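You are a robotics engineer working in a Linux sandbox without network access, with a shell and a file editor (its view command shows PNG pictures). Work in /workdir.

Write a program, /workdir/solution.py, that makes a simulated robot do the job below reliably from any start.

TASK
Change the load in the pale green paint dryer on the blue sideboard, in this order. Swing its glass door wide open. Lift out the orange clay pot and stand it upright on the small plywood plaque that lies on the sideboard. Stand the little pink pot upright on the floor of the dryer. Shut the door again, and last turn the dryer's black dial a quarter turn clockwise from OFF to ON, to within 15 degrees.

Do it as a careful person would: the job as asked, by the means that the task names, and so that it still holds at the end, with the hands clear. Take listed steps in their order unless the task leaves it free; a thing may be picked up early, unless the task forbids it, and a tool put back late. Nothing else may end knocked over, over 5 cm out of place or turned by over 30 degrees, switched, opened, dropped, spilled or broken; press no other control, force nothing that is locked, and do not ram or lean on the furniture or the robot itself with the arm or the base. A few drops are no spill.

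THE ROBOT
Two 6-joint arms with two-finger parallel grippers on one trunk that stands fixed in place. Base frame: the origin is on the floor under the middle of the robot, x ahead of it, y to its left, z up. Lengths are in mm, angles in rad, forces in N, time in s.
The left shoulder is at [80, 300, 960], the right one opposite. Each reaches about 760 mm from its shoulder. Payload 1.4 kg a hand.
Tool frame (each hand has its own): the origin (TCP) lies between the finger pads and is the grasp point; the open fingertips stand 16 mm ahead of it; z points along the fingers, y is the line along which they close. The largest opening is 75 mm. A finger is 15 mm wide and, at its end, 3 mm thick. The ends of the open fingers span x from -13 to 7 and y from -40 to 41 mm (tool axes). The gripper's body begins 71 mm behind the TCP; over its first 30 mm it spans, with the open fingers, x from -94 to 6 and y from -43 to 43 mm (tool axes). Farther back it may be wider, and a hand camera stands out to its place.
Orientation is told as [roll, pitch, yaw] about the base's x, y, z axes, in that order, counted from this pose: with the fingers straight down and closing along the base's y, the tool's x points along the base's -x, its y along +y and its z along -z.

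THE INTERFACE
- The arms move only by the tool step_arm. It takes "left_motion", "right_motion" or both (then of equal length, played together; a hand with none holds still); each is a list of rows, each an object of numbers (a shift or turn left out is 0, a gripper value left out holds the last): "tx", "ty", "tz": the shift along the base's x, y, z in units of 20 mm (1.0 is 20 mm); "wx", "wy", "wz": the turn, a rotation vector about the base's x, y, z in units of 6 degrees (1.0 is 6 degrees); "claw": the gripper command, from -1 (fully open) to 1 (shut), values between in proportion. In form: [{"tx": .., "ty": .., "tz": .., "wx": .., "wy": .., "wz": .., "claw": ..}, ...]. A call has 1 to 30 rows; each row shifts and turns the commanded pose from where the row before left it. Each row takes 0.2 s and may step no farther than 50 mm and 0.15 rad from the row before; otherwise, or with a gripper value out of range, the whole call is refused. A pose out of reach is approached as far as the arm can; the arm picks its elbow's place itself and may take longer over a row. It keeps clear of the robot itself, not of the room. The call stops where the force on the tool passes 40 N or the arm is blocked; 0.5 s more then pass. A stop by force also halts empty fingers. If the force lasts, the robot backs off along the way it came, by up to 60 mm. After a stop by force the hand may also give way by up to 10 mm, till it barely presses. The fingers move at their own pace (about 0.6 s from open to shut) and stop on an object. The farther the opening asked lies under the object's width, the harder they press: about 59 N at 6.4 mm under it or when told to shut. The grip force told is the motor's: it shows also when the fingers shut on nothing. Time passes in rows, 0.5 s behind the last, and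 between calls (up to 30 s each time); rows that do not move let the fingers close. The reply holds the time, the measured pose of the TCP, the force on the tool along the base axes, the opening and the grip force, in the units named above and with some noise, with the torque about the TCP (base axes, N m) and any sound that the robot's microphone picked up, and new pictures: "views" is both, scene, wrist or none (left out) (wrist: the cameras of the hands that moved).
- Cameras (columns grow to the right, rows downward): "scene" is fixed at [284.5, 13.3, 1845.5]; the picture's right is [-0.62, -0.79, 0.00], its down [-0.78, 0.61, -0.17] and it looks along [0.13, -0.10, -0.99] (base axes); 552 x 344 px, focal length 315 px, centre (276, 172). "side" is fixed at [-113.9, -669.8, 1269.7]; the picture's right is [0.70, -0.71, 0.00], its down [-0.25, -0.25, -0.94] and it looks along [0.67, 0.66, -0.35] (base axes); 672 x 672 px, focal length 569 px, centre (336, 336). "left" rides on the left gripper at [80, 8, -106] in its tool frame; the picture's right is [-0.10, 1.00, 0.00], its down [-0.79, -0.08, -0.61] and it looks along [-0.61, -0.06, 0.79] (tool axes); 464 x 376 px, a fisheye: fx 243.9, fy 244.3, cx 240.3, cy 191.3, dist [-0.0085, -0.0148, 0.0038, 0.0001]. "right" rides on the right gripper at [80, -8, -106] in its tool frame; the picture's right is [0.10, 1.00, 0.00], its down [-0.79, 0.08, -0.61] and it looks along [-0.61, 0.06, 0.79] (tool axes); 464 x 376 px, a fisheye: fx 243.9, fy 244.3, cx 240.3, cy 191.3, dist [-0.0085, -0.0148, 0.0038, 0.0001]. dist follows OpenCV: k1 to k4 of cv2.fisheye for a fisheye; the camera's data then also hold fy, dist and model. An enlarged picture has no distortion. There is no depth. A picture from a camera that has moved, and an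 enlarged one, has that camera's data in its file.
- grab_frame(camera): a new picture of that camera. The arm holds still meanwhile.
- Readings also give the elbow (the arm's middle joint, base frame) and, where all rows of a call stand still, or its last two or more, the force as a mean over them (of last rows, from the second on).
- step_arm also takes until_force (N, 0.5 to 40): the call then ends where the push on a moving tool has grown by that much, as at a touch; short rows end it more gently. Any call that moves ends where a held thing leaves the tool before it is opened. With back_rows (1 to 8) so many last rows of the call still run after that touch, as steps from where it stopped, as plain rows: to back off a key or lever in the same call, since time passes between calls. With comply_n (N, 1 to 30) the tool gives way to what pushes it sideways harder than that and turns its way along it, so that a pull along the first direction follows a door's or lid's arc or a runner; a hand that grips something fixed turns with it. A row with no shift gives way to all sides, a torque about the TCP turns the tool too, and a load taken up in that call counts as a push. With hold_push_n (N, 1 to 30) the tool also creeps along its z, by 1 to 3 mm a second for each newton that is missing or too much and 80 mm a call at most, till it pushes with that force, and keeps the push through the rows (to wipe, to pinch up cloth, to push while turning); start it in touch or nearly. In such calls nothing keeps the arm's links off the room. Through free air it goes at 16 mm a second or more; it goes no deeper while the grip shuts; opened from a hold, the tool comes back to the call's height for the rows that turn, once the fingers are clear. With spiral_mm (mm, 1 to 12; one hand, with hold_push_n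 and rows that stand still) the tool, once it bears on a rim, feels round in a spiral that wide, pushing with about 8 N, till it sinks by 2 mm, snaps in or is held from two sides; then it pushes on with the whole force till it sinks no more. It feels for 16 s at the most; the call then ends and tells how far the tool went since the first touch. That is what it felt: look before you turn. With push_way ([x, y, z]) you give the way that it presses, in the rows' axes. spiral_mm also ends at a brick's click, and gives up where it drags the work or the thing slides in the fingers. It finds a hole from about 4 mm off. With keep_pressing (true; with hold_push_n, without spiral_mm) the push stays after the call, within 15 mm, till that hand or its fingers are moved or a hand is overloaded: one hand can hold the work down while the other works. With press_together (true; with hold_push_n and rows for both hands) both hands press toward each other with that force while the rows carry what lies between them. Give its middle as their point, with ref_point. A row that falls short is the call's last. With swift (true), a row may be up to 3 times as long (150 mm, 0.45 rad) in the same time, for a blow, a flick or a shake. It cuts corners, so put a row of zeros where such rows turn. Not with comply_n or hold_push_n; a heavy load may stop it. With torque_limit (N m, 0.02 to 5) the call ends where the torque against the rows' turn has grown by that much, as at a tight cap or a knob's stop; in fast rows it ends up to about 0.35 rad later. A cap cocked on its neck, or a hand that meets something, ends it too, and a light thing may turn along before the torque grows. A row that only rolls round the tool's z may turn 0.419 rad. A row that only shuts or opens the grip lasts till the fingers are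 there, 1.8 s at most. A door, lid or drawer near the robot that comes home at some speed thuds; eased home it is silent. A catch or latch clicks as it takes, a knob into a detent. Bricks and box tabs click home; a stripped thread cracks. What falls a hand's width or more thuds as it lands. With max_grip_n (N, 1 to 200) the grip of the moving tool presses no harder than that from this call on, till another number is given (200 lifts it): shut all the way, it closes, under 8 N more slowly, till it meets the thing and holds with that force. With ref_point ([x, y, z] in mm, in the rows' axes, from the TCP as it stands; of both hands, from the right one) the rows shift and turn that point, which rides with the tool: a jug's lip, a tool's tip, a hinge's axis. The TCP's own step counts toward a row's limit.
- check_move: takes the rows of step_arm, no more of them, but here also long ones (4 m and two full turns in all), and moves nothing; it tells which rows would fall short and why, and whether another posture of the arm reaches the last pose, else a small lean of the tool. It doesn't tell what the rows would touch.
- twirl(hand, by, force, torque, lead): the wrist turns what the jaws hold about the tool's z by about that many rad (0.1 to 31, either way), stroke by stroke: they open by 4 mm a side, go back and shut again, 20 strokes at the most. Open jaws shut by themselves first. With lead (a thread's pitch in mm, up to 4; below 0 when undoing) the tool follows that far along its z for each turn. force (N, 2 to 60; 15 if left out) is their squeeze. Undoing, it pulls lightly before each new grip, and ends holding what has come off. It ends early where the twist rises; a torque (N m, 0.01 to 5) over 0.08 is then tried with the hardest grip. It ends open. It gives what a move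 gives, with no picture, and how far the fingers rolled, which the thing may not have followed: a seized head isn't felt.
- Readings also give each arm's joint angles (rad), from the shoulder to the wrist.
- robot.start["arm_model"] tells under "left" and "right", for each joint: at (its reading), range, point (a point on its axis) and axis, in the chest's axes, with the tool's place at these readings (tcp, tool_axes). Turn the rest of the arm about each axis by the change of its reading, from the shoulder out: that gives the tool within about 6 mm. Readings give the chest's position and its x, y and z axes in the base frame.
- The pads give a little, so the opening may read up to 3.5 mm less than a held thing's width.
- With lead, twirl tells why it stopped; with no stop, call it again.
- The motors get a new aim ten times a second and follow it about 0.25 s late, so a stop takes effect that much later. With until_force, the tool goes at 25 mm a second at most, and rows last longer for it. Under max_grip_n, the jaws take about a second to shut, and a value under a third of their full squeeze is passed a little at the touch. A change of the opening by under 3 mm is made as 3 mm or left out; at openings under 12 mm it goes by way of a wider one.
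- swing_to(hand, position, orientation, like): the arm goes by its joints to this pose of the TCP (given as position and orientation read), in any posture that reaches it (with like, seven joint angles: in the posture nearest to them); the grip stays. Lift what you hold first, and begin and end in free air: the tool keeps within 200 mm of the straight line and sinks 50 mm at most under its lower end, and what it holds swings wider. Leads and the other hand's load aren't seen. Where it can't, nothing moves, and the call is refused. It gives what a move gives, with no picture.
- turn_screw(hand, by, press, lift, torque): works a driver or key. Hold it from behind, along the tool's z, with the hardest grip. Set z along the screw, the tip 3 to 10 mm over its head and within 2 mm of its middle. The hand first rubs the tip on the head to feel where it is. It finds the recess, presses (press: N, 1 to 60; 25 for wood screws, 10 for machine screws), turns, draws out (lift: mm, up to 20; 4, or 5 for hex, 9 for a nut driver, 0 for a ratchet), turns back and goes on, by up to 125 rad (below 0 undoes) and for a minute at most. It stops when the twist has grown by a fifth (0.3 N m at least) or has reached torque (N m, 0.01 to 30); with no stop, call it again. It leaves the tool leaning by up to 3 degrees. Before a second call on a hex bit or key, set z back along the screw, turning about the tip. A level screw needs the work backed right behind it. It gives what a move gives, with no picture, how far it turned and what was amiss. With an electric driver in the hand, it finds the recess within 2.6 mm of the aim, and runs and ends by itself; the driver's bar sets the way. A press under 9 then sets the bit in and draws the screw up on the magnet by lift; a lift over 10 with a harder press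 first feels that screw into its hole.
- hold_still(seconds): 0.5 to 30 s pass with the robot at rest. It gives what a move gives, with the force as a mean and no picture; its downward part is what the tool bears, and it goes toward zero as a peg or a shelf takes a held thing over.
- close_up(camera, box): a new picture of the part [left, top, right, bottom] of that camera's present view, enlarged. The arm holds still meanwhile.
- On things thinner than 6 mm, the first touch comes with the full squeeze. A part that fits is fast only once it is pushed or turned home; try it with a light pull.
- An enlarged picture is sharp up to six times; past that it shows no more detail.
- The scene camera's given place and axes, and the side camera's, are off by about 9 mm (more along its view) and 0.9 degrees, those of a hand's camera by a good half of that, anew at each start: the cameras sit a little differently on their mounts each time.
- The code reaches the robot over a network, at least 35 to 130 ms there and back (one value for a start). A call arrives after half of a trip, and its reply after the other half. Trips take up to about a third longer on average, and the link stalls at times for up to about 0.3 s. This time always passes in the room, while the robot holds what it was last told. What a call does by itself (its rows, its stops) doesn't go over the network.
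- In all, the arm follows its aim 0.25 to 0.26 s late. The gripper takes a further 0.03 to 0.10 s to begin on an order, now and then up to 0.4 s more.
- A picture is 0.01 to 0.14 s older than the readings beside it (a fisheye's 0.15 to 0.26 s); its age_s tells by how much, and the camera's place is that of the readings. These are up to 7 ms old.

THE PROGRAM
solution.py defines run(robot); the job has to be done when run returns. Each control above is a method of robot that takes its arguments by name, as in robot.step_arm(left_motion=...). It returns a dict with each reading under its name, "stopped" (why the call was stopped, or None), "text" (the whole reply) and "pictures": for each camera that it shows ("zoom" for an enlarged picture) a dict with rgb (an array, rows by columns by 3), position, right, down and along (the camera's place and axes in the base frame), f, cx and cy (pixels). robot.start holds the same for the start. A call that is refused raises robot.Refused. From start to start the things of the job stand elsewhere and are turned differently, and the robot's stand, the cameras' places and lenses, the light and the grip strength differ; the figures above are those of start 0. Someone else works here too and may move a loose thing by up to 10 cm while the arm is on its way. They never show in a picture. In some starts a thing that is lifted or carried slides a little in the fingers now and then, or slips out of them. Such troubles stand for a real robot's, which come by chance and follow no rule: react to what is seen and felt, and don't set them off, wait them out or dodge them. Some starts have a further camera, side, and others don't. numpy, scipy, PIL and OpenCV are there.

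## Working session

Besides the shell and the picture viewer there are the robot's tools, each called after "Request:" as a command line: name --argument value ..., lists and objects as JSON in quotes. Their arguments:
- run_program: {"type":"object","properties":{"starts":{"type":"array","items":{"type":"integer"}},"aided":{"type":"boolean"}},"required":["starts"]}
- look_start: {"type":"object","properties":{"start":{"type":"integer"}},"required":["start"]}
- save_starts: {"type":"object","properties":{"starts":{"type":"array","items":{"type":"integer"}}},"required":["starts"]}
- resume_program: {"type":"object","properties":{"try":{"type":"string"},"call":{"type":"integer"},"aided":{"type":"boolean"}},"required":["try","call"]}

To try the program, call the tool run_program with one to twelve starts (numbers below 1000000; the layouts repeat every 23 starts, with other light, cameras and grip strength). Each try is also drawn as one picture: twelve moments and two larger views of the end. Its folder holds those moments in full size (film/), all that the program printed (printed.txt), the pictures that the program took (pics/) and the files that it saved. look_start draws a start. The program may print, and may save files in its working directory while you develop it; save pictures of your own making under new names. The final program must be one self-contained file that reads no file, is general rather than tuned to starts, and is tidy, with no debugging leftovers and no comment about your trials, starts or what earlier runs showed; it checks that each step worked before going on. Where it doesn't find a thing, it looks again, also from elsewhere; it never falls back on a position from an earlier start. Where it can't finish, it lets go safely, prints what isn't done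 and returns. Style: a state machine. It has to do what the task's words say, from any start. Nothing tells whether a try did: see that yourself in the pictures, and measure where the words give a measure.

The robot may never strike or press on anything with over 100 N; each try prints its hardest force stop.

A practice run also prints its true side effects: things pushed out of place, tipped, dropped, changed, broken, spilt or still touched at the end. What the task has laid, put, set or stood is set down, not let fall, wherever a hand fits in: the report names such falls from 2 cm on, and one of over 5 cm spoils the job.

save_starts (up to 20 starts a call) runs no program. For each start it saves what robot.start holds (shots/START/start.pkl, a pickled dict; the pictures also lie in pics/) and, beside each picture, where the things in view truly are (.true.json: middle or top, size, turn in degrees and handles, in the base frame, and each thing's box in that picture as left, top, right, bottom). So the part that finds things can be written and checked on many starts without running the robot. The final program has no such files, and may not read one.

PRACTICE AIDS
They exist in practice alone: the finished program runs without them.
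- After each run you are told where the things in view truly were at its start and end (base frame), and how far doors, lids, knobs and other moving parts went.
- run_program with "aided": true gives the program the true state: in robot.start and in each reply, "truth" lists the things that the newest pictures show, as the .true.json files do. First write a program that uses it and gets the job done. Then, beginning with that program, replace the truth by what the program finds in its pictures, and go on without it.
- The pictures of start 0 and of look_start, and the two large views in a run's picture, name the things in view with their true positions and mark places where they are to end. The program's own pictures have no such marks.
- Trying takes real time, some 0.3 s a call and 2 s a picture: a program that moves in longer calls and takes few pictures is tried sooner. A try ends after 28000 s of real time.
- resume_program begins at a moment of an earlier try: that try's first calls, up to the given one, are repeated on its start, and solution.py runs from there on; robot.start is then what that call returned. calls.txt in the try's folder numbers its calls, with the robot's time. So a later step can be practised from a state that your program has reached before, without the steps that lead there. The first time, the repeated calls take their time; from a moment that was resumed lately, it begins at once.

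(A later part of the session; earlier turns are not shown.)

View /workdir/dev/v.png

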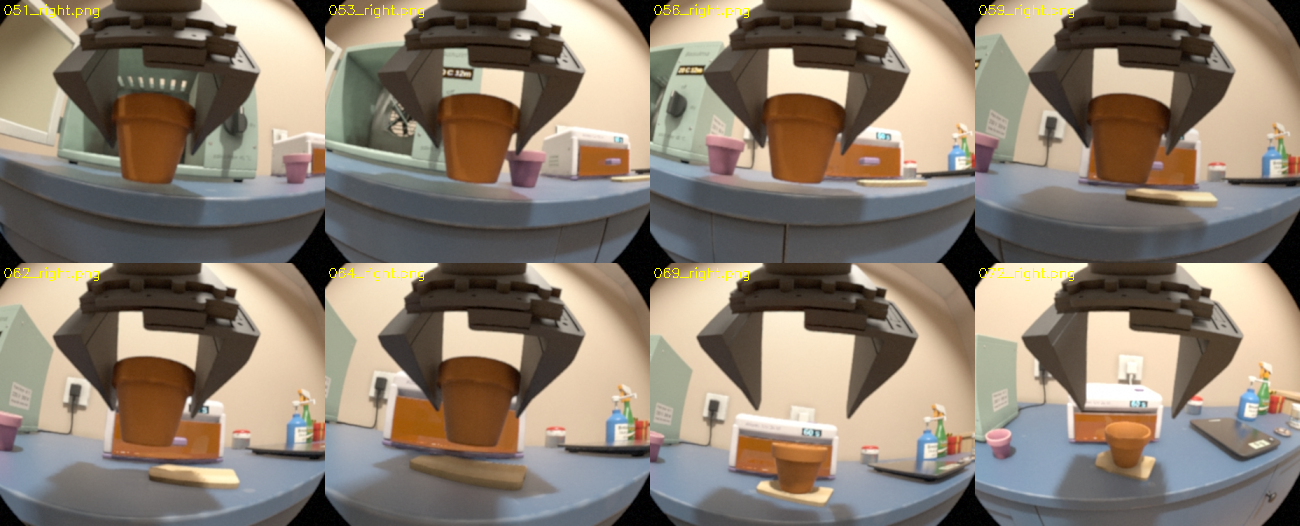

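Request:
run_program --starts '[196,197,198,199,200,201,202,203,204,205,206,207]'

```text
start 196: the program ran to its end; ended at 237 s after 100 calls; force stops 0; side effects: none; picture: runs/044_start196/film.png
truly, at the start (base frame, mm): dryer door middle [582.0, 54.0, 906.0], turned to 0.0 degrees (shut 0.0, open 110.0); spare clay pot middle [640.0, 50.0, 848.0], turned 90.0 degrees; spare plaque middle [562.0, -375.0, 803.0], turned -23.0 degrees; painted mini pot middle [526.0, -148.0, 820.0], turned -34.0 degrees; dryer dial middle [581.0, -80.0, 880.0], turned to 0.0 degrees (shut 0.0, open 90.0)
truly, at the end (base frame, mm): dryer door middle [582.0, 54.0, 906.0], turned to 0.0 degrees (shut 0.0, open 110.0); spare clay pot middle [557.0, -374.0, 834.0], turned 81.0 degrees; spare plaque middle [562.0, -375.0, 803.0], turned -23.0 degrees; painted mini pot middle [636.0, 58.0, 840.0], turned -50.0 degrees; dryer dial middle [581.0, -80.0, 880.0], turned to 90.0 degrees (shut 0.0, open 90.0); lamp start key middle [680.0, -430.0, 902.0], slid to -0.0 (shut 0.0, open 3.0)
truly, parts that move: dryer door turns from 0 (shut) to 110 (open) degrees: 0 at the start, 0 to 105 on the way, 0 at the end; dryer dial turns from 0 (shut) to 90 (open) degrees: 0 at the start, 0 to 90 on the way, 90 at the end; lamp start key slides from 0 (shut) to 3 (open) mm: -0 at the start, -0 to -0 on the way, -0 at the end; lamp tray slides from 0 (shut) to 115 (open) mm: 0 at the start, 0 to 0 on the way, 0 at the end; dryer fan turns from 0 (shut) to 360 (open) degrees: 0 at the start, 0 to 35236.9 on the way, 35236.9 at the end; left sideboard door turns from 0 (shut) to 108 (open) degrees: 0 at the start, 0 to 0 on the way, 0 at the end; top sideboard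 drawer slides from 0 (shut) to 348 (open) mm: 0 at the start, 0 to 0 on the way, 0 at the end; kitchen scale tare button slides from 0 (shut) to 2 (open) mm: -0 at the start, -0 to -0 on the way, -0 at the end
The job is done.

start 197: the program ran to its end; ended at 327 s after 141 calls; force stops 0; side effects: none; picture: runs/044_start197/film.png
truly, at the start (base frame, mm): dryer door middle [632.0, 54.0, 906.0], turned to 0.0 degrees (shut 0.0, open 110.0); spare clay pot middle [690.0, 50.0, 848.0], turned 90.0 degrees; spare plaque middle [596.0, -474.0, 803.0], turned -34.0 degrees; painted mini pot middle [633.0, -193.0, 820.0], turned -122.0 degrees; paint dryer top [710.0, 55.0, 820.0], turned 90.0 degrees; dryer dial middle [631.0, -80.0, 880.0], turned to 0.0 degrees (shut 0.0, open 90.0)
truly, at the end (base frame, mm): dryer door middle [632.0, 54.0, 906.0], turned to 0.0 degrees (shut 0.0, open 110.0); spare clay pot middle [590.0, -471.0, 834.0], turned 26.0 degrees; spare plaque middle [596.0, -474.0, 803.0], turned -34.0 degrees; painted mini pot middle [680.0, 56.0, 840.0], turned -79.0 degrees; paint dryer top [710.0, 55.0, 820.0], turned 90.0 degrees; dryer dial middle [631.0, -80.0, 880.0], turned to 90.0 degrees (shut 0.0, open 90.0)
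truly, parts that move: dryer door turns from 0 (shut) to 110 (open) degrees: 0 at the start, 0 to 104.1 on the way, 0 at the end; dryer dial turns from 0 (shut) to 90 (open) degrees: 0 at the start, 0 to 90 on the way, 90 at the end; lamp start key slides from 0 (shut) to 3 (open) mm: -0 at the start, -0 to -0 on the way, -0 at the end; lamp tray slides from 0 (shut) to 115 (open) mm: 0 at the start, 0 to 0 on the way, 0 at the end; dryer fan turns from 0 (shut) to 360 (open) degrees: 0 at the start, 0 to 35386.8 on the way, 35386.8 at the end; left sideboard door turns from 0 (shut) to 108 (open) degrees: 0 at the start, 0 to 0 on the way, 0 at the end; top sideboard drawer slides from 0 (shut) to 348 (open) mm: 0 at the start, 0 to 0 on the way, 0 at the end; kitchen scale tare button slides from 0 (shut) to 2 (open) mm: -0 at the start, -0 to -0 on the way, -0 at the end
The job is done.

start 198: the program ran to its end; ended at 276 s after 107 calls; force stops 0; side effects: none; picture: runs/044_start198/film.png
truly, at the start (base frame, mm): dryer door middle [632.0, 54.0, 906.0], turned to 0.0 degrees (shut 0.0, open 110.0); spare clay pot middle [690.0, 50.0, 848.0], turned 90.0 degrees; spare plaque middle [576.0, -400.0, 803.0], turned -117.0 degrees; painted mini pot middle [573.0, -289.0, 820.0], turned 103.0 degrees; dryer dial middle [631.0, -80.0, 880.0], turned to 0.0 degrees (shut 0.0, open 90.0)
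truly, at the end (base frame, mm): dryer door middle [632.0, 53.0, 906.0], turned to 0.0 degrees (shut 0.0, open 110.0); spare clay pot middle [574.0, -396.0, 834.0], turned 70.0 degrees; spare plaque middle [576.0, -400.0, 803.0], turned -117.0 degrees; painted mini pot middle [678.0, 37.0, 840.0], turned 147.0 degrees; paint dryer top [710.0, 55.0, 820.0], turned 90.0 degrees; dryer dial middle [631.0, -80.0, 880.0], turned to 90.0 degrees (shut 0.0, open 90.0)
truly, parts that move: dryer door turns from 0 (shut) to 110 (open) degrees: 0 at the start, 0 to 105 on the way, 0 at the end; dryer dial turns from 0 (shut) to 90 (open) degrees: 0 at the start, 0 to 90 on the way, 90 at the end; lamp start key slides from 0 (shut) to 3 (open) mm: -0 at the start, -0 to -0 on the way, -0 at the end; lamp tray slides from 0 (shut) to 115 (open) mm: 0 at the start, 0 to 0 on the way, 0 at the end; dryer fan turns from 0 (shut) to 360 (open) degrees: 0 at the start, 0 to 35806.8 on the way, 35806.8 at the end; left sideboard door turns from 0 (shut) to 108 (open) degrees: 0 at the start, 0 to 0 on the way, 0 at the end; top sideboard drawer slides from 0 (shut) to 348 (open) mm: 0 at the start, 0 to 0 on the way, 0 at the end; kitchen scale tare button slides from 0 (shut) to 2 (open) mm: -0 at the start, -0 to -0 on the way, -0 at the end
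The job is done.

start 199: the program ran to its end; ended at 243 s after 103 calls; force stops 0; side effects: none; picture: runs/044_start199/film.png
truly, at the start (base frame, mm): dryer door middle [582.0, 104.0, 906.0], turned to 0.0 degrees (shut 0.0, open 110.0); spare clay pot middle [640.0, 100.0, 848.0], turned 90.0 degrees; spare plaque middle [557.0, -249.0, 803.0], turned 13.0 degrees; painted mini pot middle [512.0, -110.0, 820.0], turned 34.0 degrees; paint dryer top [660.0, 105.0, 820.0], turned 90.0 degrees; dryer dial middle [581.0, -30.0, 880.0], turned to 0.0 degrees (shut 0.0, open 90.0); lamp tray middle [677.0, -330.0, 821.0], slid to 0.0 (shut 0.0, open 115.0); lamp start key middle [680.0, -380.0, 902.0], slid to -0.0 (shut 0.0, open 3.0); UV resin lamp middle [710.0, -330.0, 850.0], turned -90.0 degrees; top sideboard drawer middle [648.0, -450.0, 628.0], slid to 0.0 (shut 0.0, open 348.0); kitchen scale middle [620.0, -620.0, 809.0], turned -90.0 degrees; kitchen scale tare button middle [534.0, -675.0, 819.0], slid to -0.0 (shut 0.0, open 2.0); paint dryer middle [675.0, 74.0, 902.0], turned -90.0 degrees
truly, at the end (base frame, mm): dryer door middle [582.0, 103.0, 906.0], turned to 0.0 degrees (shut 0.0, open 110.0); spare clay pot middle [549.0, -251.0, 834.0], turned 86.0 degrees; spare plaque middle [557.0, -249.0, 803.0], turned 13.0 degrees; painted mini pot middle [628.0, 104.0, 840.0], turned 72.0 degrees; paint dryer top [660.0, 105.0, 820.0], turned 90.0 degrees; dryer dial middle [581.0, -30.0, 880.0], turned to 90.0 degrees (shut 0.0, open 90.0); lamp start key middle [680.0, -380.0, 902.0], slid to -0.0 (shut 0.0, open 3.0); lamp tray middle [677.0, -330.0, 821.0], slid to 0.0 (shut 0.0, open 115.0); UV resin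 lamp middle [710.0, -330.0, 850.0], turned -90.0 degrees
truly, parts that move: dryer door turns from 0 (shut) to 110 (open) degrees: 0 at the start, 0 to 104.7 on the way, 0 at the end; dryer dial turns from 0 (shut) to 90 (open) degrees: 0 at the start, 0 to 90 on the way, 90 at the end; lamp tray slides from 0 (shut) to 115 (open) mm: 0 at the start, 0 to 0 on the way, 0 at the end; lamp start key slides from 0 (shut) to 3 (open) mm: -0 at the start, -0 to -0 on the way, -0 at the end; top sideboard drawer slides from 0 (shut) to 348 (open) mm: 0 at the start, 0 to 0 on the way, 0 at the end; kitchen scale tare button slides from 0 (shut) to 2 (open) mm: -0 at the start, -0 to -0 on the way, -0 at the end; dryer fan turns from 0 (shut) to 360 (open) degrees: 0 at the start, 0 to 35386.9 on the way, 35386.9 at the end; left sideboard door turns from 0 (shut) to 108 (open) degrees: 0 at the start, 0 to 0 on the way, 0 at the end
The job is done.

start 200: the program ran to its end; ended at 259 s after 109 calls; force stops 0; side effects: none; picture: runs/044_start200/film.png
truly, at the start (base frame, mm): dryer door middle [632.0, 54.0, 906.0], turned to 0.0 degrees (shut 0.0, open 110.0); spare clay pot middle [690.0, 50.0, 848.0], turned 90.0 degrees; spare plaque middle [602.0, -412.0, 803.0], turned -19.0 degrees; painted mini pot middle [583.0, -117.0, 820.0], turned -103.0 degrees; paint dryer top [710.0, 55.0, 820.0], turned 90.0 degrees; dryer dial middle [631.0, -80.0, 880.0], turned to 0.0 degrees (shut 0.0, open 90.0)
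truly, at the end (base frame, mm): dryer door middle [632.0, 54.0, 906.0], turned to 0.0 degrees (shut 0.0, open 110.0); spare clay pot middle [597.0, -411.0, 834.0], turned 68.0 degrees; spare plaque middle [602.0, -412.0, 803.0], turned -19.0 degrees; painted mini pot middle [678.0, 54.0, 840.0], turned -95.0 degrees; paint dryer top [710.0, 55.0, 820.0], turned 90.0 degrees; dryer dial middle [631.0, -80.0, 880.0], turned to 90.0 degrees (shut 0.0, open 90.0)
truly, parts that move: dryer door turns from 0 (shut) to 110 (open) degrees: 0 at the start, 0 to 104.7 on the way, 0 at the end; dryer dial turns from 0 (shut) to 90 (open) degrees: 0 at the start, 0 to 90 on the way, 90 at the end; lamp start key slides from 0 (shut) to 3 (open) mm: -0 at the start, -0 to -0 on the way, -0 at the end; lamp tray slides from 0 (shut) to 115 (open) mm: 0 at the start, 0 to 0 on the way, 0 at the end; dryer fan turns from 0 (shut) to 360 (open) degrees: 0 at the start, 0 to 35116.9 on the way, 35116.9 at the end; left sideboard door turns from 0 (shut) to 108 (open) degrees: 0 at the start, 0 to 0 on the way, 0 at the end; top sideboard drawer slides from 0 (shut) to 348 (open) mm: 0 at the start, 0 to 0 on the way, 0 at the end; kitchen scale tare button slides from 0 (shut) to 2 (open) mm: -0 at the start, -0 to -0 on the way, -0 at the end
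The job is done.

start 201: the program ran to its end; ended at 297 s after 132 calls; force stops 0; side effects: none; picture: runs/044_start201/film.png
truly, at the start (base frame, mm): dryer door middle [632.0, 4.0, 906.0], turned to 0.0 degrees (shut 0.0, open 110.0); spare clay pot middle [690.0, 0.0, 848.0], turned 90.0 degrees; spare plaque middle [598.0, -441.0, 803.0], turned 41.0 degrees; painted mini pot middle [626.0, -272.0, 820.0], turned 17.0 degrees; dryer dial middle [631.0, -130.0, 880.0], turned to 0.0 degrees (shut 0.0, open 90.0)
truly, at the end (base frame, mm): dryer door middle [632.0, 4.0, 906.0], turned to 0.0 degrees (shut 0.0, open 110.0); spare clay pot middle [591.0, -441.0, 834.0], turned 61.0 degrees; spare plaque middle [598.0, -441.0, 803.0], turned 41.0 degrees; painted mini pot middle [679.0, -12.0, 840.0], turned 18.0 degrees; paint dryer top [710.0, 5.0, 820.0], turned 90.0 degrees; dryer dial middle [631.0, -130.0, 880.0], turned to 90.0 degrees (shut 0.0, open 90.0)
truly, parts that move: dryer door turns from 0 (shut) to 110 (open) degrees: 0 at the start, 0 to 104.8 on the way, 0 at the end; dryer dial turns from 0 (shut) to 90 (open) degrees: 0 at the start, 0 to 90 on the way, 90 at the end; lamp start key slides from 0 (shut) to 3 (open) mm: -0 at the start, -0 to -0 on the way, -0 at the end; lamp tray slides from 0 (shut) to 115 (open) mm: 0 at the start, 0 to 0 on the way, 0 at the end; dryer fan turns from 0 (shut) to 360 (open) degrees: 0 at the start, 0 to 35986.7 on the way, 35986.7 at the end; left sideboard door turns from 0 (shut) to 108 (open) degrees: 0 at the start, 0 to 0 on the way, 0 at the end; top sideboard drawer slides from 0 (shut) to 348 (open) mm: 0 at the start, 0 to 0 on the way, 0 at the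 end; kitchen scale tare button slides from 0 (shut) to 2 (open) mm: -0 at the start, -0 to -0 on the way, -0 at the end
The job is done.

start 202: the program ran to its end; ended at 293 s after 128 calls; force stops 0; side effects: none; picture: runs/044_start202/film.png
truly, at the start (base frame, mm): dryer door middle [632.0, 54.0, 906.0], turned to 0.0 degrees (shut 0.0, open 110.0); spare clay pot middle [690.0, 50.0, 848.0], turned 90.0 degrees; spare plaque middle [601.0, -325.0, 803.0], turned 167.0 degrees; painted mini pot middle [634.0, -231.0, 820.0], turned 123.0 degrees; paint dryer top [710.0, 55.0, 820.0], turned 90.0 degrees; dryer dial middle [631.0, -80.0, 880.0], turned to 0.0 degrees (shut 0.0, open 90.0)
truly, at the end (base frame, mm): dryer door middle [632.0, 54.0, 906.0], turned to 0.0 degrees (shut 0.0, open 110.0); spare clay pot middle [601.0, -324.0, 834.0], turned 44.0 degrees; spare plaque middle [601.0, -325.0, 803.0], turned 167.0 degrees; painted mini pot middle [680.0, 36.0, 840.0], turned 150.0 degrees; paint dryer top [710.0, 55.0, 820.0], turned 90.0 degrees; dryer dial middle [631.0, -80.0, 880.0], turned to 90.0 degrees (shut 0.0, open 90.0)
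truly, parts that move: dryer door turns from 0 (shut) to 110 (open) degrees: 0 at the start, 0 to 104.8 on the way, 0 at the end; dryer dial turns from 0 (shut) to 90 (open) degrees: 0 at the start, 0 to 90 on the way, 90 at the end; lamp start key slides from 0 (shut) to 3 (open) mm: -0 at the start, -0 to -0 on the way, -0 at the end; lamp tray slides from 0 (shut) to 115 (open) mm: 0 at the start, 0 to 0 on the way, 0 at the end; dryer fan turns from 0 (shut) to 360 (open) degrees: 0 at the start, 0 to 35296.9 on the way, 35296.9 at the end; left sideboard door turns from 0 (shut) to 108 (open) degrees: 0 at the start, 0 to 0 on the way, 0 at the end; top sideboard drawer slides from 0 (shut) to 348 (open) mm: 0 at the start, 0 to 0 on the way, 0 at the end; kitchen scale tare button slides from 0 (shut) to 2 (open) mm: -0 at the start, -0 to -0 on the way, -0 at the end
The job is done.

start 203: the program ran to its end; ended at 264 s after 113 calls; force stops 0; side effects: none; picture: runs/044_start203/film.png
truly, at the start (base frame, mm): dryer door middle [632.0, 4.0, 906.0], turned to 0.0 degrees (shut 0.0, open 110.0); spare clay pot middle [690.0, 0.0, 848.0], turned 90.0 degrees; spare plaque middle [564.0, -497.0, 803.0], turned -96.0 degrees; painted mini pot middle [656.0, -275.0, 820.0], turned -153.0 degrees; dryer dial middle [631.0, -130.0, 880.0], turned to 0.0 degrees (shut 0.0, open 90.0)
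truly, at the end (base frame, mm): dryer door middle [632.0, 4.0, 906.0], turned to 0.0 degrees (shut 0.0, open 110.0); spare clay pot middle [563.0, -493.0, 834.0], turned 69.0 degrees; spare plaque middle [564.0, -497.0, 803.0], turned -96.0 degrees; painted mini pot middle [677.0, -11.0, 840.0], turned -155.0 degrees; paint dryer top [710.0, 5.0, 820.0], turned 90.0 degrees; dryer dial middle [631.0, -130.0, 880.0], turned to 90.0 degrees (shut 0.0, open 90.0)
truly, parts that move: dryer door turns from 0 (shut) to 110 (open) degrees: 0 at the start, 0 to 105 on the way, 0 at the end; dryer dial turns from 0 (shut) to 90 (open) degrees: 0 at the start, 0 to 90 on the way, 90 at the end; lamp start key slides from 0 (shut) to 3 (open) mm: -0 at the start, -0 to -0 on the way, -0 at the end; lamp tray slides from 0 (shut) to 115 (open) mm: 0 at the start, 0 to 0 on the way, 0 at the end; dryer fan turns from 0 (shut) to 360 (open) degrees: 0 at the start, 0 to 35087 on the way, 35087 at the end; left sideboard door turns from 0 (shut) to 108 (open) degrees: 0 at the start, 0 to 0 on the way, 0 at the end; top sideboard drawer slides from 0 (shut) to 348 (open) mm: 0 at the start, 0 to 0 on the way, 0 at the end; kitchen scale tare button slides from 0 (shut) to 2 (open) mm: -0 at the start, -0 to -0 on the way, -0 at the end
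The job is done.

start 204: the program ran to its end; ended at 244 s after 110 calls; force stops 0; side effects: none; picture: runs/044_start204/film.png
truly, at the start (base frame, mm): dryer door middle [632.0, 104.0, 906.0], turned to 0.0 degrees (shut 0.0, open 110.0); spare clay pot middle [690.0, 100.0, 848.0], turned 90.0 degrees; spare plaque middle [586.0, -194.0, 803.0], turned 101.0 degrees; painted mini pot middle [568.0, -30.0, 820.0], turned -12.0 degrees; dryer dial middle [631.0, -30.0, 880.0], turned to 0.0 degrees (shut 0.0, open 90.0)
truly, at the end (base frame, mm): dryer door middle [632.0, 103.0, 906.0], turned to 0.0 degrees (shut 0.0, open 110.0); spare clay pot middle [585.0, -195.0, 834.0], turned 44.0 degrees; spare plaque middle [586.0, -194.0, 803.0], turned 101.0 degrees; painted mini pot middle [681.0, 108.0, 840.0], turned 14.0 degrees; dryer dial middle [631.0, -30.0, 880.0], turned to 90.0 degrees (shut 0.0, open 90.0)
truly, parts that move: dryer door turns from 0 (shut) to 110 (open) degrees: 0 at the start, 0 to 105.4 on the way, 0 at the end; dryer dial turns from 0 (shut) to 90 (open) degrees: 0 at the start, 0 to 90 on the way, 90 at the end; lamp start key slides from 0 (shut) to 3 (open) mm: -0 at the start, -0 to -0 on the way, -0 at the end; lamp tray slides from 0 (shut) to 115 (open) mm: 0 at the start, 0 to 0 on the way, 0 at the end; dryer fan turns from 0 (shut) to 360 (open) degrees: 0 at the start, 0 to 36166.7 on the way, 36166.7 at the end; left sideboard door turns from 0 (shut) to 108 (open) degrees: 0 at the start, 0 to 0 on the way, 0 at the end; top sideboard drawer slides from 0 (shut) to 348 (open) mm: 0 at the start, 0 to 0 on the way, 0 at the end
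The job is done.

start 205: the program ran to its end; ended at 300 s after 125 calls; force stops 0; side effects: none; picture: runs/044_start205/film.png
truly, at the start (base frame, mm): dryer door middle [632.0, 54.0, 906.0], turned to 0.0 degrees (shut 0.0, open 110.0); spare clay pot middle [690.0, 50.0, 848.0], turned 90.0 degrees; spare plaque middle [605.0, -451.0, 803.0], turned -38.0 degrees; painted mini pot middle [562.0, -118.0, 820.0], turned -20.0 degrees; paint dryer top [710.0, 55.0, 820.0], turned 90.0 degrees; dryer dial middle [631.0, -80.0, 880.0], turned to 0.0 degrees (shut 0.0, open 90.0)
truly, at the end (base frame, mm): dryer door middle [632.0, 54.0, 906.0], turned to 0.0 degrees (shut 0.0, open 110.0); spare clay pot middle [601.0, -449.0, 834.0], turned 27.0 degrees; spare plaque middle [605.0, -451.0, 803.0], turned -38.0 degrees; painted mini pot middle [679.0, 55.0, 840.0], turned 12.0 degrees; paint dryer top [710.0, 55.0, 820.0], turned 90.0 degrees; dryer dial middle [631.0, -80.0, 880.0], turned to 90.0 degrees (shut 0.0, open 90.0)
truly, parts that move: dryer door turns from 0 (shut) to 110 (open) degrees: 0 at the start, 0 to 104.3 on the way, 0 at the end; dryer dial turns from 0 (shut) to 90 (open) degrees: 0 at the start, 0 to 90 on the way, 90 at the end; lamp start key slides from 0 (shut) to 3 (open) mm: -0 at the start, -0 to -0 on the way, -0 at the end; lamp tray slides from 0 (shut) to 115 (open) mm: 0 at the start, 0 to 0 on the way, 0 at the end; dryer fan turns from 0 (shut) to 360 (open) degrees: 0 at the start, 0 to 35386.9 on the way, 35386.9 at the end; left sideboard door turns from 0 (shut) to 108 (open) degrees: 0 at the start, 0 to 0 on the way, 0 at the end; top sideboard drawer slides from 0 (shut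) to 348 (open) mm: 0 at the start, 0 to 0 on the way, 0 at the end; dial turns from 0 (shut) to 355 (open) degrees: 0 at the start, 0 to 0 on the way, 0 at the end
The job is done.

start 206: the program ran to its end; ended at 322 s after 140 calls; force stops 0; side effects: none; picture: runs/044_start206/film.png
truly, at the start (base frame, mm): dryer door middle [632.0, 4.0, 906.0], turned to 0.0 degrees (shut 0.0, open 110.0); spare clay pot middle [690.0, 0.0, 848.0], turned 90.0 degrees; spare plaque middle [579.0, -425.0, 803.0], turned 43.0 degrees; painted mini pot middle [684.0, -268.0, 820.0], turned 77.0 degrees; paint dryer top [710.0, 5.0, 820.0], turned 90.0 degrees; dryer dial middle [631.0, -130.0, 880.0], turned to 0.0 degrees (shut 0.0, open 90.0)
truly, at the end (base frame, mm): dryer door middle [631.0, 3.0, 906.0], turned to 0.0 degrees (shut 0.0, open 110.0); spare clay pot middle [578.0, -425.0, 834.0], turned 71.0 degrees; spare plaque middle [579.0, -425.0, 803.0], turned 43.0 degrees; painted mini pot middle [679.0, 23.0, 840.0], turned 110.0 degrees; paint dryer top [708.0, 5.0, 820.0], turned 91.0 degrees; dryer dial middle [631.0, -131.0, 880.0], turned to 90.0 degrees (shut 0.0, open 90.0)
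truly, parts that move: dryer door turns from 0 (shut) to 110 (open) degrees: 0 at the start, 0 to 103.4 on the way, 0 at the end; dryer dial turns from 0 (shut) to 90 (open) degrees: 0 at the start, 0 to 90 on the way, 90 at the end; lamp start key slides from 0 (shut) to 3 (open) mm: -0 at the start, -0 to -0 on the way, -0 at the end; lamp tray slides from 0 (shut) to 115 (open) mm: 0 at the start, 0 to 0 on the way, 0 at the end; dryer fan turns from 0 (shut) to 360 (open) degrees: 0 at the start, -0.1 to 35326.8 on the way, 35326.8 at the end; left sideboard door turns from 0 (shut) to 108 (open) degrees: 0 at the start, 0 to 0 on the way, 0 at the end; top sideboard drawer slides from 0 (shut) to 348 (open) mm: 0 at the start, 0 to 0 on the way, 0 at the end; kitchen scale tare button slides from 0 (shut) to 2 (open) mm: -0 at the start, -0 to -0 on the way, -0 at the end
The job is done.

start 207: the program ran to its end; ended at 253 s after 109 calls; force stops 0; side effects: none; picture: runs/044_start207/film.png
truly, at the start (base frame, mm): dryer door middle [632.0, 4.0, 906.0], turned to 0.0 degrees (shut 0.0, open 110.0); spare clay pot middle [690.0, 0.0, 848.0], turned 90.0 degrees; spare plaque middle [583.0, -413.0, 803.0], turned -54.0 degrees; painted mini pot middle [608.0, -244.0, 820.0], turned 17.0 degrees; paint dryer top [710.0, 5.0, 820.0], turned 90.0 degrees; dryer dial middle [631.0, -130.0, 880.0], turned to 0.0 degrees (shut 0.0, open 90.0)
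truly, at the end (base frame, mm): dryer door middle [632.0, 4.0, 906.0], turned to 0.0 degrees (shut 0.0, open 110.0); spare clay pot middle [585.0, -412.0, 834.0], turned 77.0 degrees; spare plaque middle [583.0, -413.0, 803.0], turned -54.0 degrees; painted mini pot middle [677.0, 3.0, 840.0], turned 14.0 degrees; paint dryer top [710.0, 5.0, 820.0], turned 90.0 degrees; dryer dial middle [631.0, -130.0, 880.0], turned to 89.9 degrees (shut 0.0, open 90.0)
truly, parts that move: dryer door turns from 0 (shut) to 110 (open) degrees: 0 at the start, 0 to 105.3 on the way, 0 at the end; dryer dial turns from 0 (shut) to 90 (open) degrees: 0 at the start, 0 to 90 on the way, 89.9 at the end; lamp start key slides from 0 (shut) to 3 (open) mm: -0 at the start, -0 to -0 on the way, -0 at the end; lamp tray slides from 0 (shut) to 115 (open) mm: 0 at the start, 0 to 0 on the way, 0 at the end; dryer fan turns from 0 (shut) to 360 (open) degrees: 0 at the start, 0 to 40395.8 on the way, 40395.8 at the end; left sideboard door turns from 0 (shut) to 108 (open) degrees: 0 at the start, 0 to 0 on the way, 0 at the end; top sideboard drawer slides from 0 (shut) to 348 (open) mm: 0 at the start, 0 to 0 on the way, 0 at the end; kitchen scale tare button slides from 0 (shut) to 2 (open) mm: -0 at the start, -0 to -0 on the way, -0 at the end
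The job is done.
```

```bash
cd /workdir; cmp solution.py dev/final_v5.py && echo same; grep -n '#\|"""' solution.py | sed -n 1,230p | cut -c1-150 | sed -n 30,135p
```

```text
same
234:        """The mask of the pixels of a colour."""
239:        """A copy of the picture in which edges count only next to a colour; if hollow, only round its patches."""
247:        """A grey copy that is bright where a colour is strong and near to a shade of these tinted pixels."""
256:        """The mask of the pixels that are greener than the room, whatever the light's colour."""
262:        """Where the fingertips are in the tool's frame, and where they show against a brighter ground."""
279:    """The pixels of each patch in a mask that has at least so many, the largest first."""
286:    """An image at a two-dimensional array of pixels."""
291:# ---------------------------------------------------------------- fitting edges
294:    """Samples along an edge, a row each: place, tangent, the way to its more coloured side, that colour."""
306:    """Fits the edges of rigid parts to a picture.
310:    """
316:        """The samples' pixels, normals and colours, and how the state moves them along their normals."""
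330:        """How steeply each sample's colour rises along its normal, at every half pixel within reach."""
336:        """The best match anywhere within the prior, by a random search that narrows down."""
360:        """Search, then refine by robust least squares on the nearest edges."""
381:# ---------------------------------------------------------------- the dryer and the sideboard
384:    """The door's pose when it is open by so many degrees."""
389:    """The samples of the silhouette of a box with rounded edges."""
406:    """The samples of a box's right, left, lower and upper edge in a plane across x."""
414:    """The samples of the dryer's outline, display, cavity and dial that an eye can see."""
433:    """The samples of the door's frame and of its handle, for an eye in the door's frame."""
451:    """A Kalman filter over the site's place, the sideboard's edges, the door's angle and the arms' errors."""
466:        """The site frame's pose in the base frame."""
471:        """The frame, within the site frame, along whose axes the sideboard's edges run."""
475:        """The tool's true pose in the site frame."""
481:        """A camera's true pose in its tool's frame."""
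486:        """A camera's true pose in the site frame."""
490:        """Take in a measurement, given as what a state misses it by; tells the largest miss that is left."""
506:        """Allow for the dryer's having slid on the sideboard by about so many mm."""
513:        """Find how the camera sits on its hand from where it sees the fingertips."""
519:        """Find the dryer roughly, by the extent of the largest green patch."""
539:        """The poses of the dryer, its door and the sideboard's front, back and left edge."""
544:        """Each part's samples that an eye can see."""
561:        """Correct the filter by the edges in a picture; tells how many samples matched, or 0 if too few did."""
584:        """Find the dryer in a hand's first picture; tells whether that worked."""
593:        """Find a dryer that has slid, with its door near one of the angles; tells whether that worked."""
610:        """Forget the door's angle but for a rough guess."""
616:        """How many degrees clockwise the dial's white mark stands from OFF, or None."""
626:# ---------------------------------------------------------------- the loose things
629:    """Whether enough of a thing's outline is in view, and this share of that was found."""
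634:    """A loose thing on level ground, and what is known of its place.
637:    """
639:    yaw, share, known = 0, 0, False  # the share is how much of its outline the last sighting found
640:    views = (48, 100, 120),  # for a close look: the hand's pitch, and how far back from the thing and up it is
643:        """Note where the thing is."""
647:        """Which of the places an eye looks down on steeply enough to make the thing out."""
651:        """At which of the places the thing's colour shows."""
657:        """The poses at which the thing's colour best fills its shape and stays out of its surroundings."""
673:        """The best poses on some places, each turned with its x away from the eye."""
679:        """Fit the thing's edges, from a pose that is off by about so much; the fit's state is the new pose."""
693:        """Look for the thing where it was and on the places, and take in what shows; tells whether it does."""
708:        """Weigh a sighting against the known place; its range is less sure from afar and where little shows."""
721:    """A flower pot: a cone under a straight rim band. Its frame stands in the middle of its foot.
724:    """
734:        """Points on the pot's outside, so many to a ring."""
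740:        """The pot's pose in the frame of a tool whose fingers end at this share of its height."""
745:        """Points that show inside and outside the pot when it is seen along x."""
753:        """The samples of the silhouette, for an eye in the pot's frame."""
774:        """The pot's pose in the tool's frame, or None; it counts as slid or swung only where that fits much better."""
785:    """A pot on its side. Its frame lies on the ground under the band's middle, and x leads from mouth to foot."""
792:        self.rest = frame(np.sin(lean) * np.array([middle, 0, pot.foot]), turn(-Y * lean))  # the pot's own frame
796:        """Points that show inside and outside the pot when it is seen along x, whichever way it points."""
801:        """The samples of the silhouette: its outermost point in each direction across the view."""
812:        """The pot's mouth is full of shadows, so only the edges round its colour count."""
817:    """The plywood plaque: a board with one pointed end. Its frame lies in the middle of its top."""
847:# ---------------------------------------------------------------- the arms
850:    """The poses of a straight way, at most pace mm and a matching turn apart."""
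857:    """The poses of a way through some corners."""
867:    """A tool pose drawn back level by so many mm, and raised."""
881:    """The level distance between two places."""
886:    """Moves one tool to true poses in the site frame, leading each joint by the slack of its friction."""
896:        self.pot = self.held = self.origin = None  # the load, its pose in the tool's frame and where it came from
897:        self.span = 0                              # how wide the fingers stood when they were last known to hold it
904:        """The yaw, in degrees, at which the arm points straight at a place."""
909:        """The joints' readings for some poses in turn; None if one is farther out of reach than the leeway."""
922:        """Send rows, and note the readings and any stop."""
933:        """A stop leaves the robot's own aim unsure: take it from where a move through free air has ended."""
938:        """Send poses as the readings count them."""
952:        """Go through true poses."""
965:        """Correct the slack by how far the joints fell short of a slow move through free air."""
970:        """Go to a pose and correct the miss; a miss that stays comes from a touch, and tells nothing of the slack."""
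984:        """Grip with a force; tells the width of what is held."""
990:        """Whether the fingers still stand as they did on their load."""
997:# ---------------------------------------------------------------- keeping clear
1000:    """Points on the surface of a body through rectangular sections, each given as z, two x and two y."""
1012:    """Points on the side of a cylinder that lies along the tool's x, y or z."""
1020:    """Points on a gripper, its wrist and its camera, in the tool's frame."""
1030:    """The cost of passing obstacles at these distances; it fades over some times the ease."""
1034:# The pot's pose in the site frame and in the tool's frame, the way in and the fingers' opening.
1039:    """Chooses grasps and ways that keep a hand and its load clear of what stands about."""
1040:    # Ways from a grasp outward: how far back and how far up.
1044:    # Kinds of grasp: extra cost, way in, pitches, and the rise and roll of the grip.
1049:    # Pitches and heights over the dryer's floor at which the hand fits between its ceiling and the sideboard.
1051:    # Ways of setting a pot down: extra cost, degrees of lean and mm over the ground.
1054:    # The height at which a pot clears the plaque even if it sinks in the fingers.
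1056:    # The costs up to which a way is tight, barely free, or may brush the dryer.
1058:    # The pose from which the dial is read, and the fingers' opening round its ridge.
1065:        """The obstacles that stay in place: each one's frame, its box and the radius that widens it sideways."""
1075:        """The pots and the plaque as obstacles."""
1080:        """How far points that ride on each of the poses stay from each obstacle."""
1091:        """The places at which a thing may stand."""
1105:        """The best upright pose of a pot, on one of the places, that an open hand reaches and leaves freely."""
1121:        """The best flat grasp of a pot deep in the dryer or by its wall, short of its middle if need be; or None."""
1134:        """The best grasp of a pot that lets the arm set it on one of the places, or None."""
1147:        """The best grasp of a fallen pot by its band, and the pose in which the hand then stands it up."""
1163:        """How to set the held pot on one of the places, and the way there; if need be it leans or hovers a little."""
```

```bash
cd /workdir; ls runs/044_start207/film; python - <<'E'
import cv2,glob,numpy as np
ims=[]
for d in sorted(glob.glob('runs/043_start*'))+sorted(glob.glob('runs/044_start*')):
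    f=cv2.imread(d+'/film.png')[600:,640:]
    f=f[0:230,75:565][::-1,::-1]
    f=cv2.resize(f,None,fx=.78,fy=.78,interpolation=cv2.INTER_AREA).copy()
    cv2.putText(f,d[-3:],(4,16),0,.55,(255,255,255),2); ims.append(f)
cv2.imwrite('dev/ends.png',np.vstack([np.hstack(ims[i:i+4]) for i in range(0,24,4)]))
E
tail -22 runs/044_start207/calls.txt | tr '\n' ';'; echo; tail -20 runs/044_start203/calls.txt | tr '\n' ';'; echo; ls runs/044_start207/pics | grep png | tail -8; cat runs/04[34]_start*/printed.txt | sort | uniq -c
```

```text
00_0s.png
01_23s.png
02_34s.png
03_55s.png
04_78s.png
05_97s.png
06_110s.png
07_135s.png
08_161s.png
09_199s.png
10_225s.png
11_253s.png
88 198.6 s step_arm;89 202.2 s step_arm;90 204.6 s step_arm;91 206.6 s step_arm;92 207.3 s step_arm;93 212.8 s step_arm;94 217.2 s step_arm;95 221.2 s step_arm;96 221.9 s step_arm;97 224.0 s step_arm;98 224.9 s step_arm;99 225.7 s step_arm;100 227.6 s step_arm;101 230.4 s step_arm;102 235.9 s step_arm;103 237.8 s step_arm;104 239.3 s hold_still;105 245.9 s step_arm;106 246.7 s step_arm;107 247.5 s step_arm;108 251.7 s step_arm;109 252.9 s step_arm;
94 221.5 s step_arm;95 225.8 s step_arm;96 229.8 s step_arm;97 230.6 s step_arm;98 232.6 s step_arm;99 233.6 s step_arm;100 234.5 s step_arm;101 235.5 s step_arm;102 236.2 s step_arm;103 238.2 s step_arm;104 239.3 s step_arm;105 240.3 s step_arm;106 241.3 s step_arm;107 244.3 s step_arm;108 249.9 s step_arm;109 251.4 s step_arm;110 258.0 s step_arm;111 258.8 s step_arm;112 259.6 s step_arm;113 263.9 s step_arm;
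098_right.png
102_right.png
107_left.png
109_left.png
117_left.png
122_right.png
126_right.png
135_right.png
     24 The job is done.
      1 Trouble: the orange pot does not stand where it left the hand
```

View /workdir/dev/ends.png

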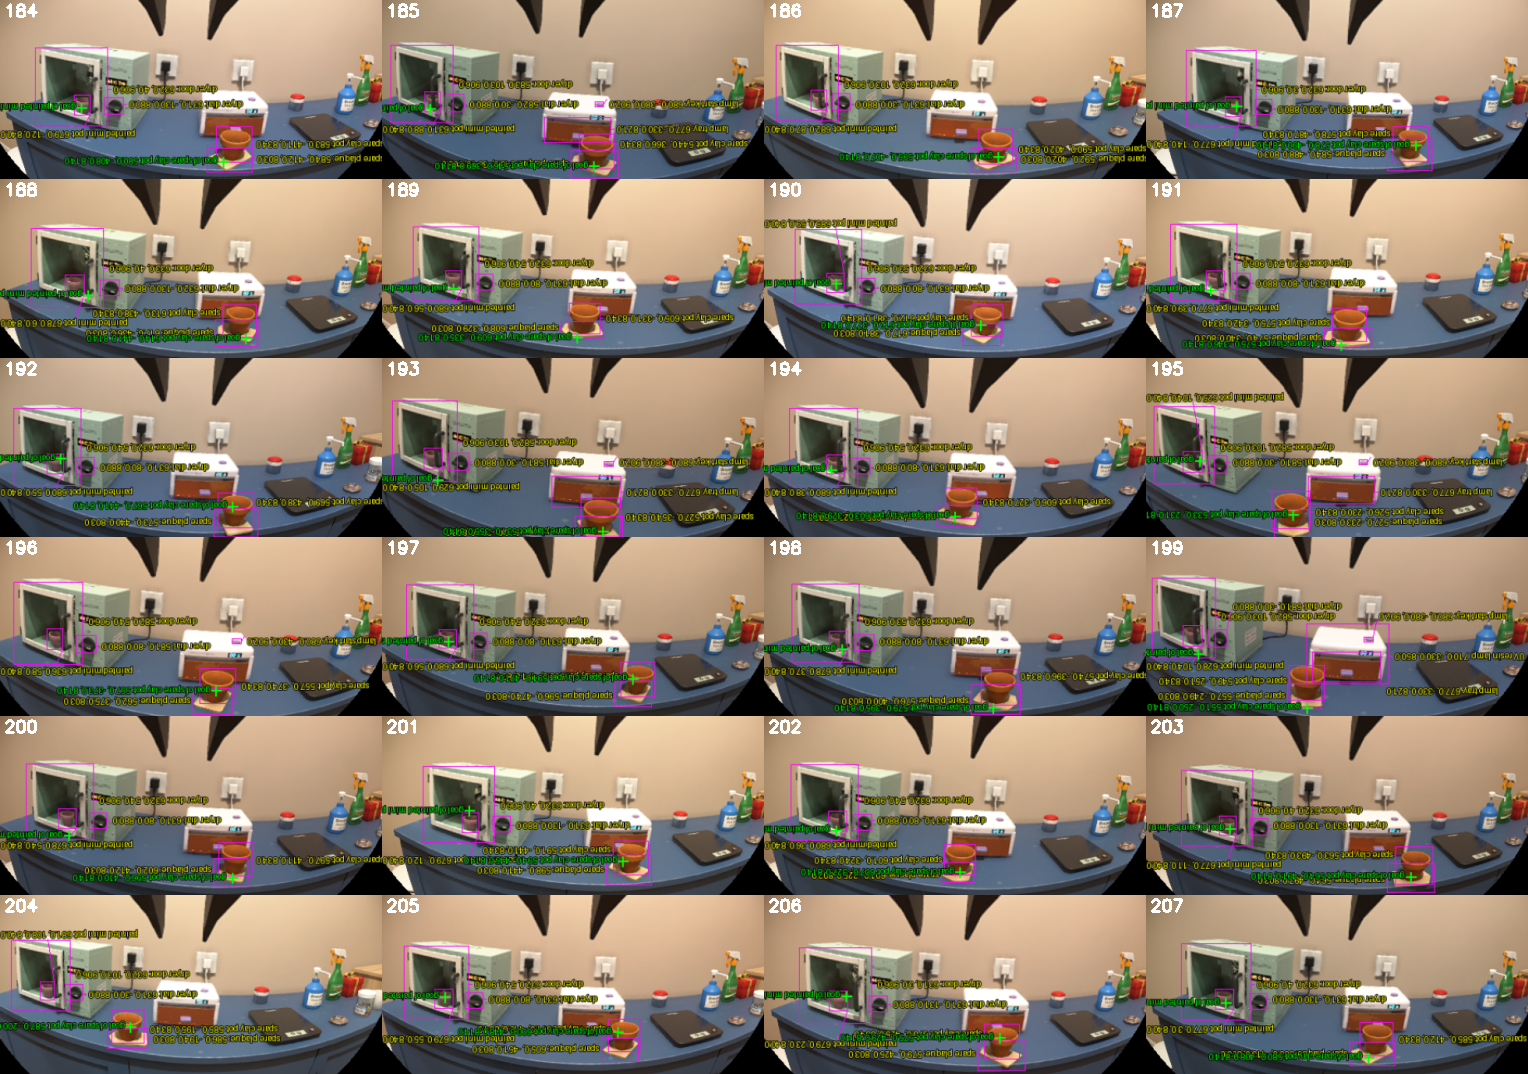

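```bash
cd /workdir; grep -c hold_still runs/04[34]_start*/calls.txt | grep -v ':0'; cat > solution.py <<'E'
def run(robot):
    print(robot.start['stopped']); print(robot.start['text'][:1500])
E
```

```text
runs/044_start201/calls.txt:1
runs/044_start207/calls.txt:1
```

Request:
resume_program --try "044_start207" --call 103

```text
start 207: the program ran to its end; ended at 238 s after 0 calls; force stops 0; side effects: none; picture: runs/045_start207/film.png
truly, at the start (base frame, mm): dryer door middle [632.0, 4.0, 906.0], turned to 0.0 degrees (shut 0.0, open 110.0); spare clay pot middle [690.0, 0.0, 848.0], turned 90.0 degrees; spare plaque middle [583.0, -413.0, 803.0], turned -54.0 degrees; painted mini pot middle [608.0, -244.0, 820.0], turned 17.0 degrees; paint dryer top [710.0, 5.0, 820.0], turned 90.0 degrees; dryer dial middle [631.0, -130.0, 880.0], turned to 0.0 degrees (shut 0.0, open 90.0)
truly, at the end (base frame, mm): dryer door middle [632.0, 4.0, 906.0], turned to 0.0 degrees (shut 0.0, open 110.0); spare clay pot middle [585.0, -412.0, 834.0], turned 77.0 degrees; spare plaque middle [583.0, -413.0, 803.0], turned -54.0 degrees; painted mini pot middle [677.0, 3.0, 840.0], turned 14.0 degrees; paint dryer top [710.0, 5.0, 820.0], turned 90.0 degrees; dryer dial middle [631.0, -130.0, 880.0], turned to 89.6 degrees (shut 0.0, open 90.0); paint dryer middle [726.0, -26.0, 902.0], turned -90.0 degrees; dryer fan middle [803.0, 5.0, 910.0], turned to 11411.3 degrees (shut 0.0, open 360.0); paint dryer cord middle [925.0, -174.0, 826.0]; lamp tray middle [727.0, -430.0, 821.0], slid to 0.0 (shut 0.0, open 115.0); UV resin lamp middle [760.0, -430.0, 850.0], turned -90.0 degrees; lamp start key middle [730.0, -480.0, 902.0],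 slid to -0.0 (shut 0.0, open 3.0); paint dryer plug middle [985.0, -200.0, 940.0], turned -90.0 degrees
truly, parts that move: dryer door turns from 0 (shut) to 110 (open) degrees: 0 at the start, 0 to 105.3 on the way, 0 at the end; dryer dial turns from 0 (shut) to 90 (open) degrees: 0 at the start, 0 to 90 on the way, 89.6 at the end; lamp start key slides from 0 (shut) to 3 (open) mm: -0 at the start, -0 to -0 on the way, -0 at the end; lamp tray slides from 0 (shut) to 115 (open) mm: 0 at the start, 0 to 0 on the way, 0 at the end; left sideboard door turns from 0 (shut) to 108 (open) degrees: 0 at the start, 0 to 0 on the way, 0 at the end; top sideboard drawer slides from 0 (shut) to 348 (open) mm: 0 at the start, 0 to 0 on the way, 0 at the end; kitchen scale tare button slides from 0 (shut) to 2 (open) mm: -0 at the start, -0 to -0 on the way, -0 at the end; dryer fan turns from 0 (shut) to 360 (open) degrees: 11411.3 at the start, 11411.3 to 11411.3 on the way, 11411.3 at the end
None
time_s: 237.8
left_position: [325.0, 295.7, 1089.4]
left_orientation: [0.021, -1.016, -0.052]
left_contact_force: [1.1, -0.7, -1.2]
left_mean force: [0.77, -0.76, -0.88]
left_wrist_torque: [-0.03, -0.08, 0.04]
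left_grip_width: 45.2
left_grasp_force: 0.1
left_joint angles: [0.012, -0.703, 0.0, 2.142, 0.688, 1.559, -0.021]
left_elbow: [-91.1, 302.0, 1161.0]
right_position: [605.7, -125.1, 885.2]
right_orientation: [1.54, -0.031, -1.362]
right_contact_force: [0.6, 0.2, -0.9]
right_mean force: [0.27, 0.41, -0.79]
right_wrist_torque: [-0.02, -0.03, -0.03]
right_grip_width: 30.2
right_grasp_force: 0.0
right_joint angles: [0.244, 0.901, 0.0, 2.059, -1.356, 1.606, 1.541]
right_elbow: [280.0, -245.0, 1123.8]
right hand out of reach, approached as far as the arm can: row 1 (row 1: the arm can't take that pose from this posture; short by 0.0 mm and 0.07 rad)
right joints allow a turn about the tool's z of: [0.349, -3.491]
chest position: [-0.0, 0.1, 960.0]
chest axes: [[1.0, 0.0, 0.0], [0.0, 1.0, 0.0], [0.0, 0.0, 1.0]]
```

```bash
cd /workdir; cp dev/final_v5.py solution.py; cmp solution.py runs/044_start207/solution.py && echo restored
```

```text
restored
```

```bash
cd /workdir; grep -B3 -A3 hold_still runs/044_start201/calls.txt; tail -1 runs/044_start201/calls.txt
```

```text
44 98.9 s step_arm
45 100.3 s step_arm
46 102.1 s step_arm
47 103.6 s hold_still
48 108.0 s step_arm
49 108.7 s step_arm
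50 112.3 s step_arm
132 297.2 s step_arm
```

```bash
cd /workdir; cat > solution.py <<'E'
def run(robot):
    print(robot.start['stopped']); print('\n'.join(l for l in robot.start['text'].split('\n') if 'chest' not in l and 'elbow' not in l))
E
```

```text
(no output)
```

Request:
resume_program --try "044_start201" --call 46

```text
start 201: the program ran to its end; ended at 102 s after 0 calls; force stops 0; side effects: none; picture: runs/046_start201/film.png
truly, at the start (base frame, mm): dryer door middle [632.0, 4.0, 906.0], turned to 0.0 degrees (shut 0.0, open 110.0); spare clay pot middle [690.0, 0.0, 848.0], turned 90.0 degrees; spare plaque middle [598.0, -441.0, 803.0], turned 41.0 degrees; painted mini pot middle [626.0, -272.0, 820.0], turned 17.0 degrees; dryer dial middle [631.0, -130.0, 880.0], turned to 0.0 degrees (shut 0.0, open 90.0)
truly, at the end (base frame, mm): dryer door middle [530.0, 139.0, 906.0], turned to 104.3 degrees (shut 0.0, open 110.0); spare clay pot middle [681.0, 2.0, 848.0], turned 91.0 degrees; spare plaque middle [598.0, -441.0, 803.0], turned 41.0 degrees; painted mini pot middle [626.0, -272.0, 820.0], turned 17.0 degrees; paint dryer top [710.0, 5.0, 820.0], turned 90.0 degrees; dryer dial middle [631.0, -130.0, 880.0], turned to 0.0 degrees (shut 0.0, open 90.0); paint dryer middle [725.0, -26.0, 902.0], turned -90.0 degrees; paint dryer cord middle [925.0, -174.0, 826.0]; paint dryer plug middle [985.0, -200.0, 940.0], turned -90.0 degrees; lamp tray middle [727.0, -430.0, 821.0], slid to 0.0 (shut 0.0, open 115.0); UV resin lamp middle [760.0, -430.0, 850.0], turned -90.0 degrees
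truly, parts that move: dryer door turns from 0 (shut) to 110 (open) degrees: 0 at the start, 0 to 104.3 on the way, 104.3 at the end; dryer dial turns from 0 (shut) to 90 (open) degrees: 0 at the start, 0 to 0 on the way, 0 at the end; lamp start key slides from 0 (shut) to 3 (open) mm: -0 at the start, -0 to -0 on the way, -0 at the end; lamp tray slides from 0 (shut) to 115 (open) mm: 0 at the start, 0 to 0 on the way, 0 at the end; dryer fan turns from 0 (shut) to 360 (open) degrees: 0 at the start, 0 to 0 on the way, 0 at the end
None
time_s: 102.1
left_position: [311.6, 303.8, 1076.3]
left_orientation: [-0.016, -0.932, 0.047]
left_contact_force: [-0.6, -0.6, -1.2]
left_mean force: [0.19, -0.84, -0.92]
left_wrist_torque: [0.01, -0.1, 0.1]
left_grip_width: 74.9
left_grasp_force: 0.1
left_joint angles: [-0.01, -0.698, 0.0, 2.133, 0.773, 1.585, 0.021]
right_position: [663.4, 0.4, 859.1]
right_orientation: [-0.218, -1.227, 0.228]
right_contact_force: [-0.5, -0.5, 0.4]
right_mean force: [-0.23, -0.4, 0.02]
right_wrist_torque: [0.0, -0.02, -0.03]
right_grip_width: 75.0
right_grasp_force: 0.0
right_joint angles: [0.585, 1.079, 0.0, 1.143, -0.255, 2.121, 0.138]
right hand out of reach, approached as far as the arm can: row 1 (row 1: the arm can't take that pose from this posture; short by 0.0 mm and 0.052 rad)
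right joints allow a turn about the tool's z of: [1.92, -2.094]
```

```bash
cd /workdir; cp dev/final_v5.py solution.py; cmp solution.py runs/044_start201/solution.py && echo restored; ls runs/044_start201/pics | grep png | tr '\n' ' '
```

```text
restored
000_left.png 000_right.png 000_scene.png 000_side.png 002_left.png 005_right.png 009_right.png 014_left.png 016_left.png 027_left.png 032_left.png 037_right.png 041_right.png 044_right.png 046_right.png 065_right.png 070_right.png 072_right.png 081_right.png 083_right.png 086_right.png 088_right.png 091_right.png 093_right.png 095_right.png 100_right.png 104_right.png 107_right.png 114_right.png 117_right.png 119_right.png 121_right.png 124_right.png 128_right.png 132_right.png 137_left.png 139_left.png 147_left.png 152_right.png 154_right.png 163_right.png 
```

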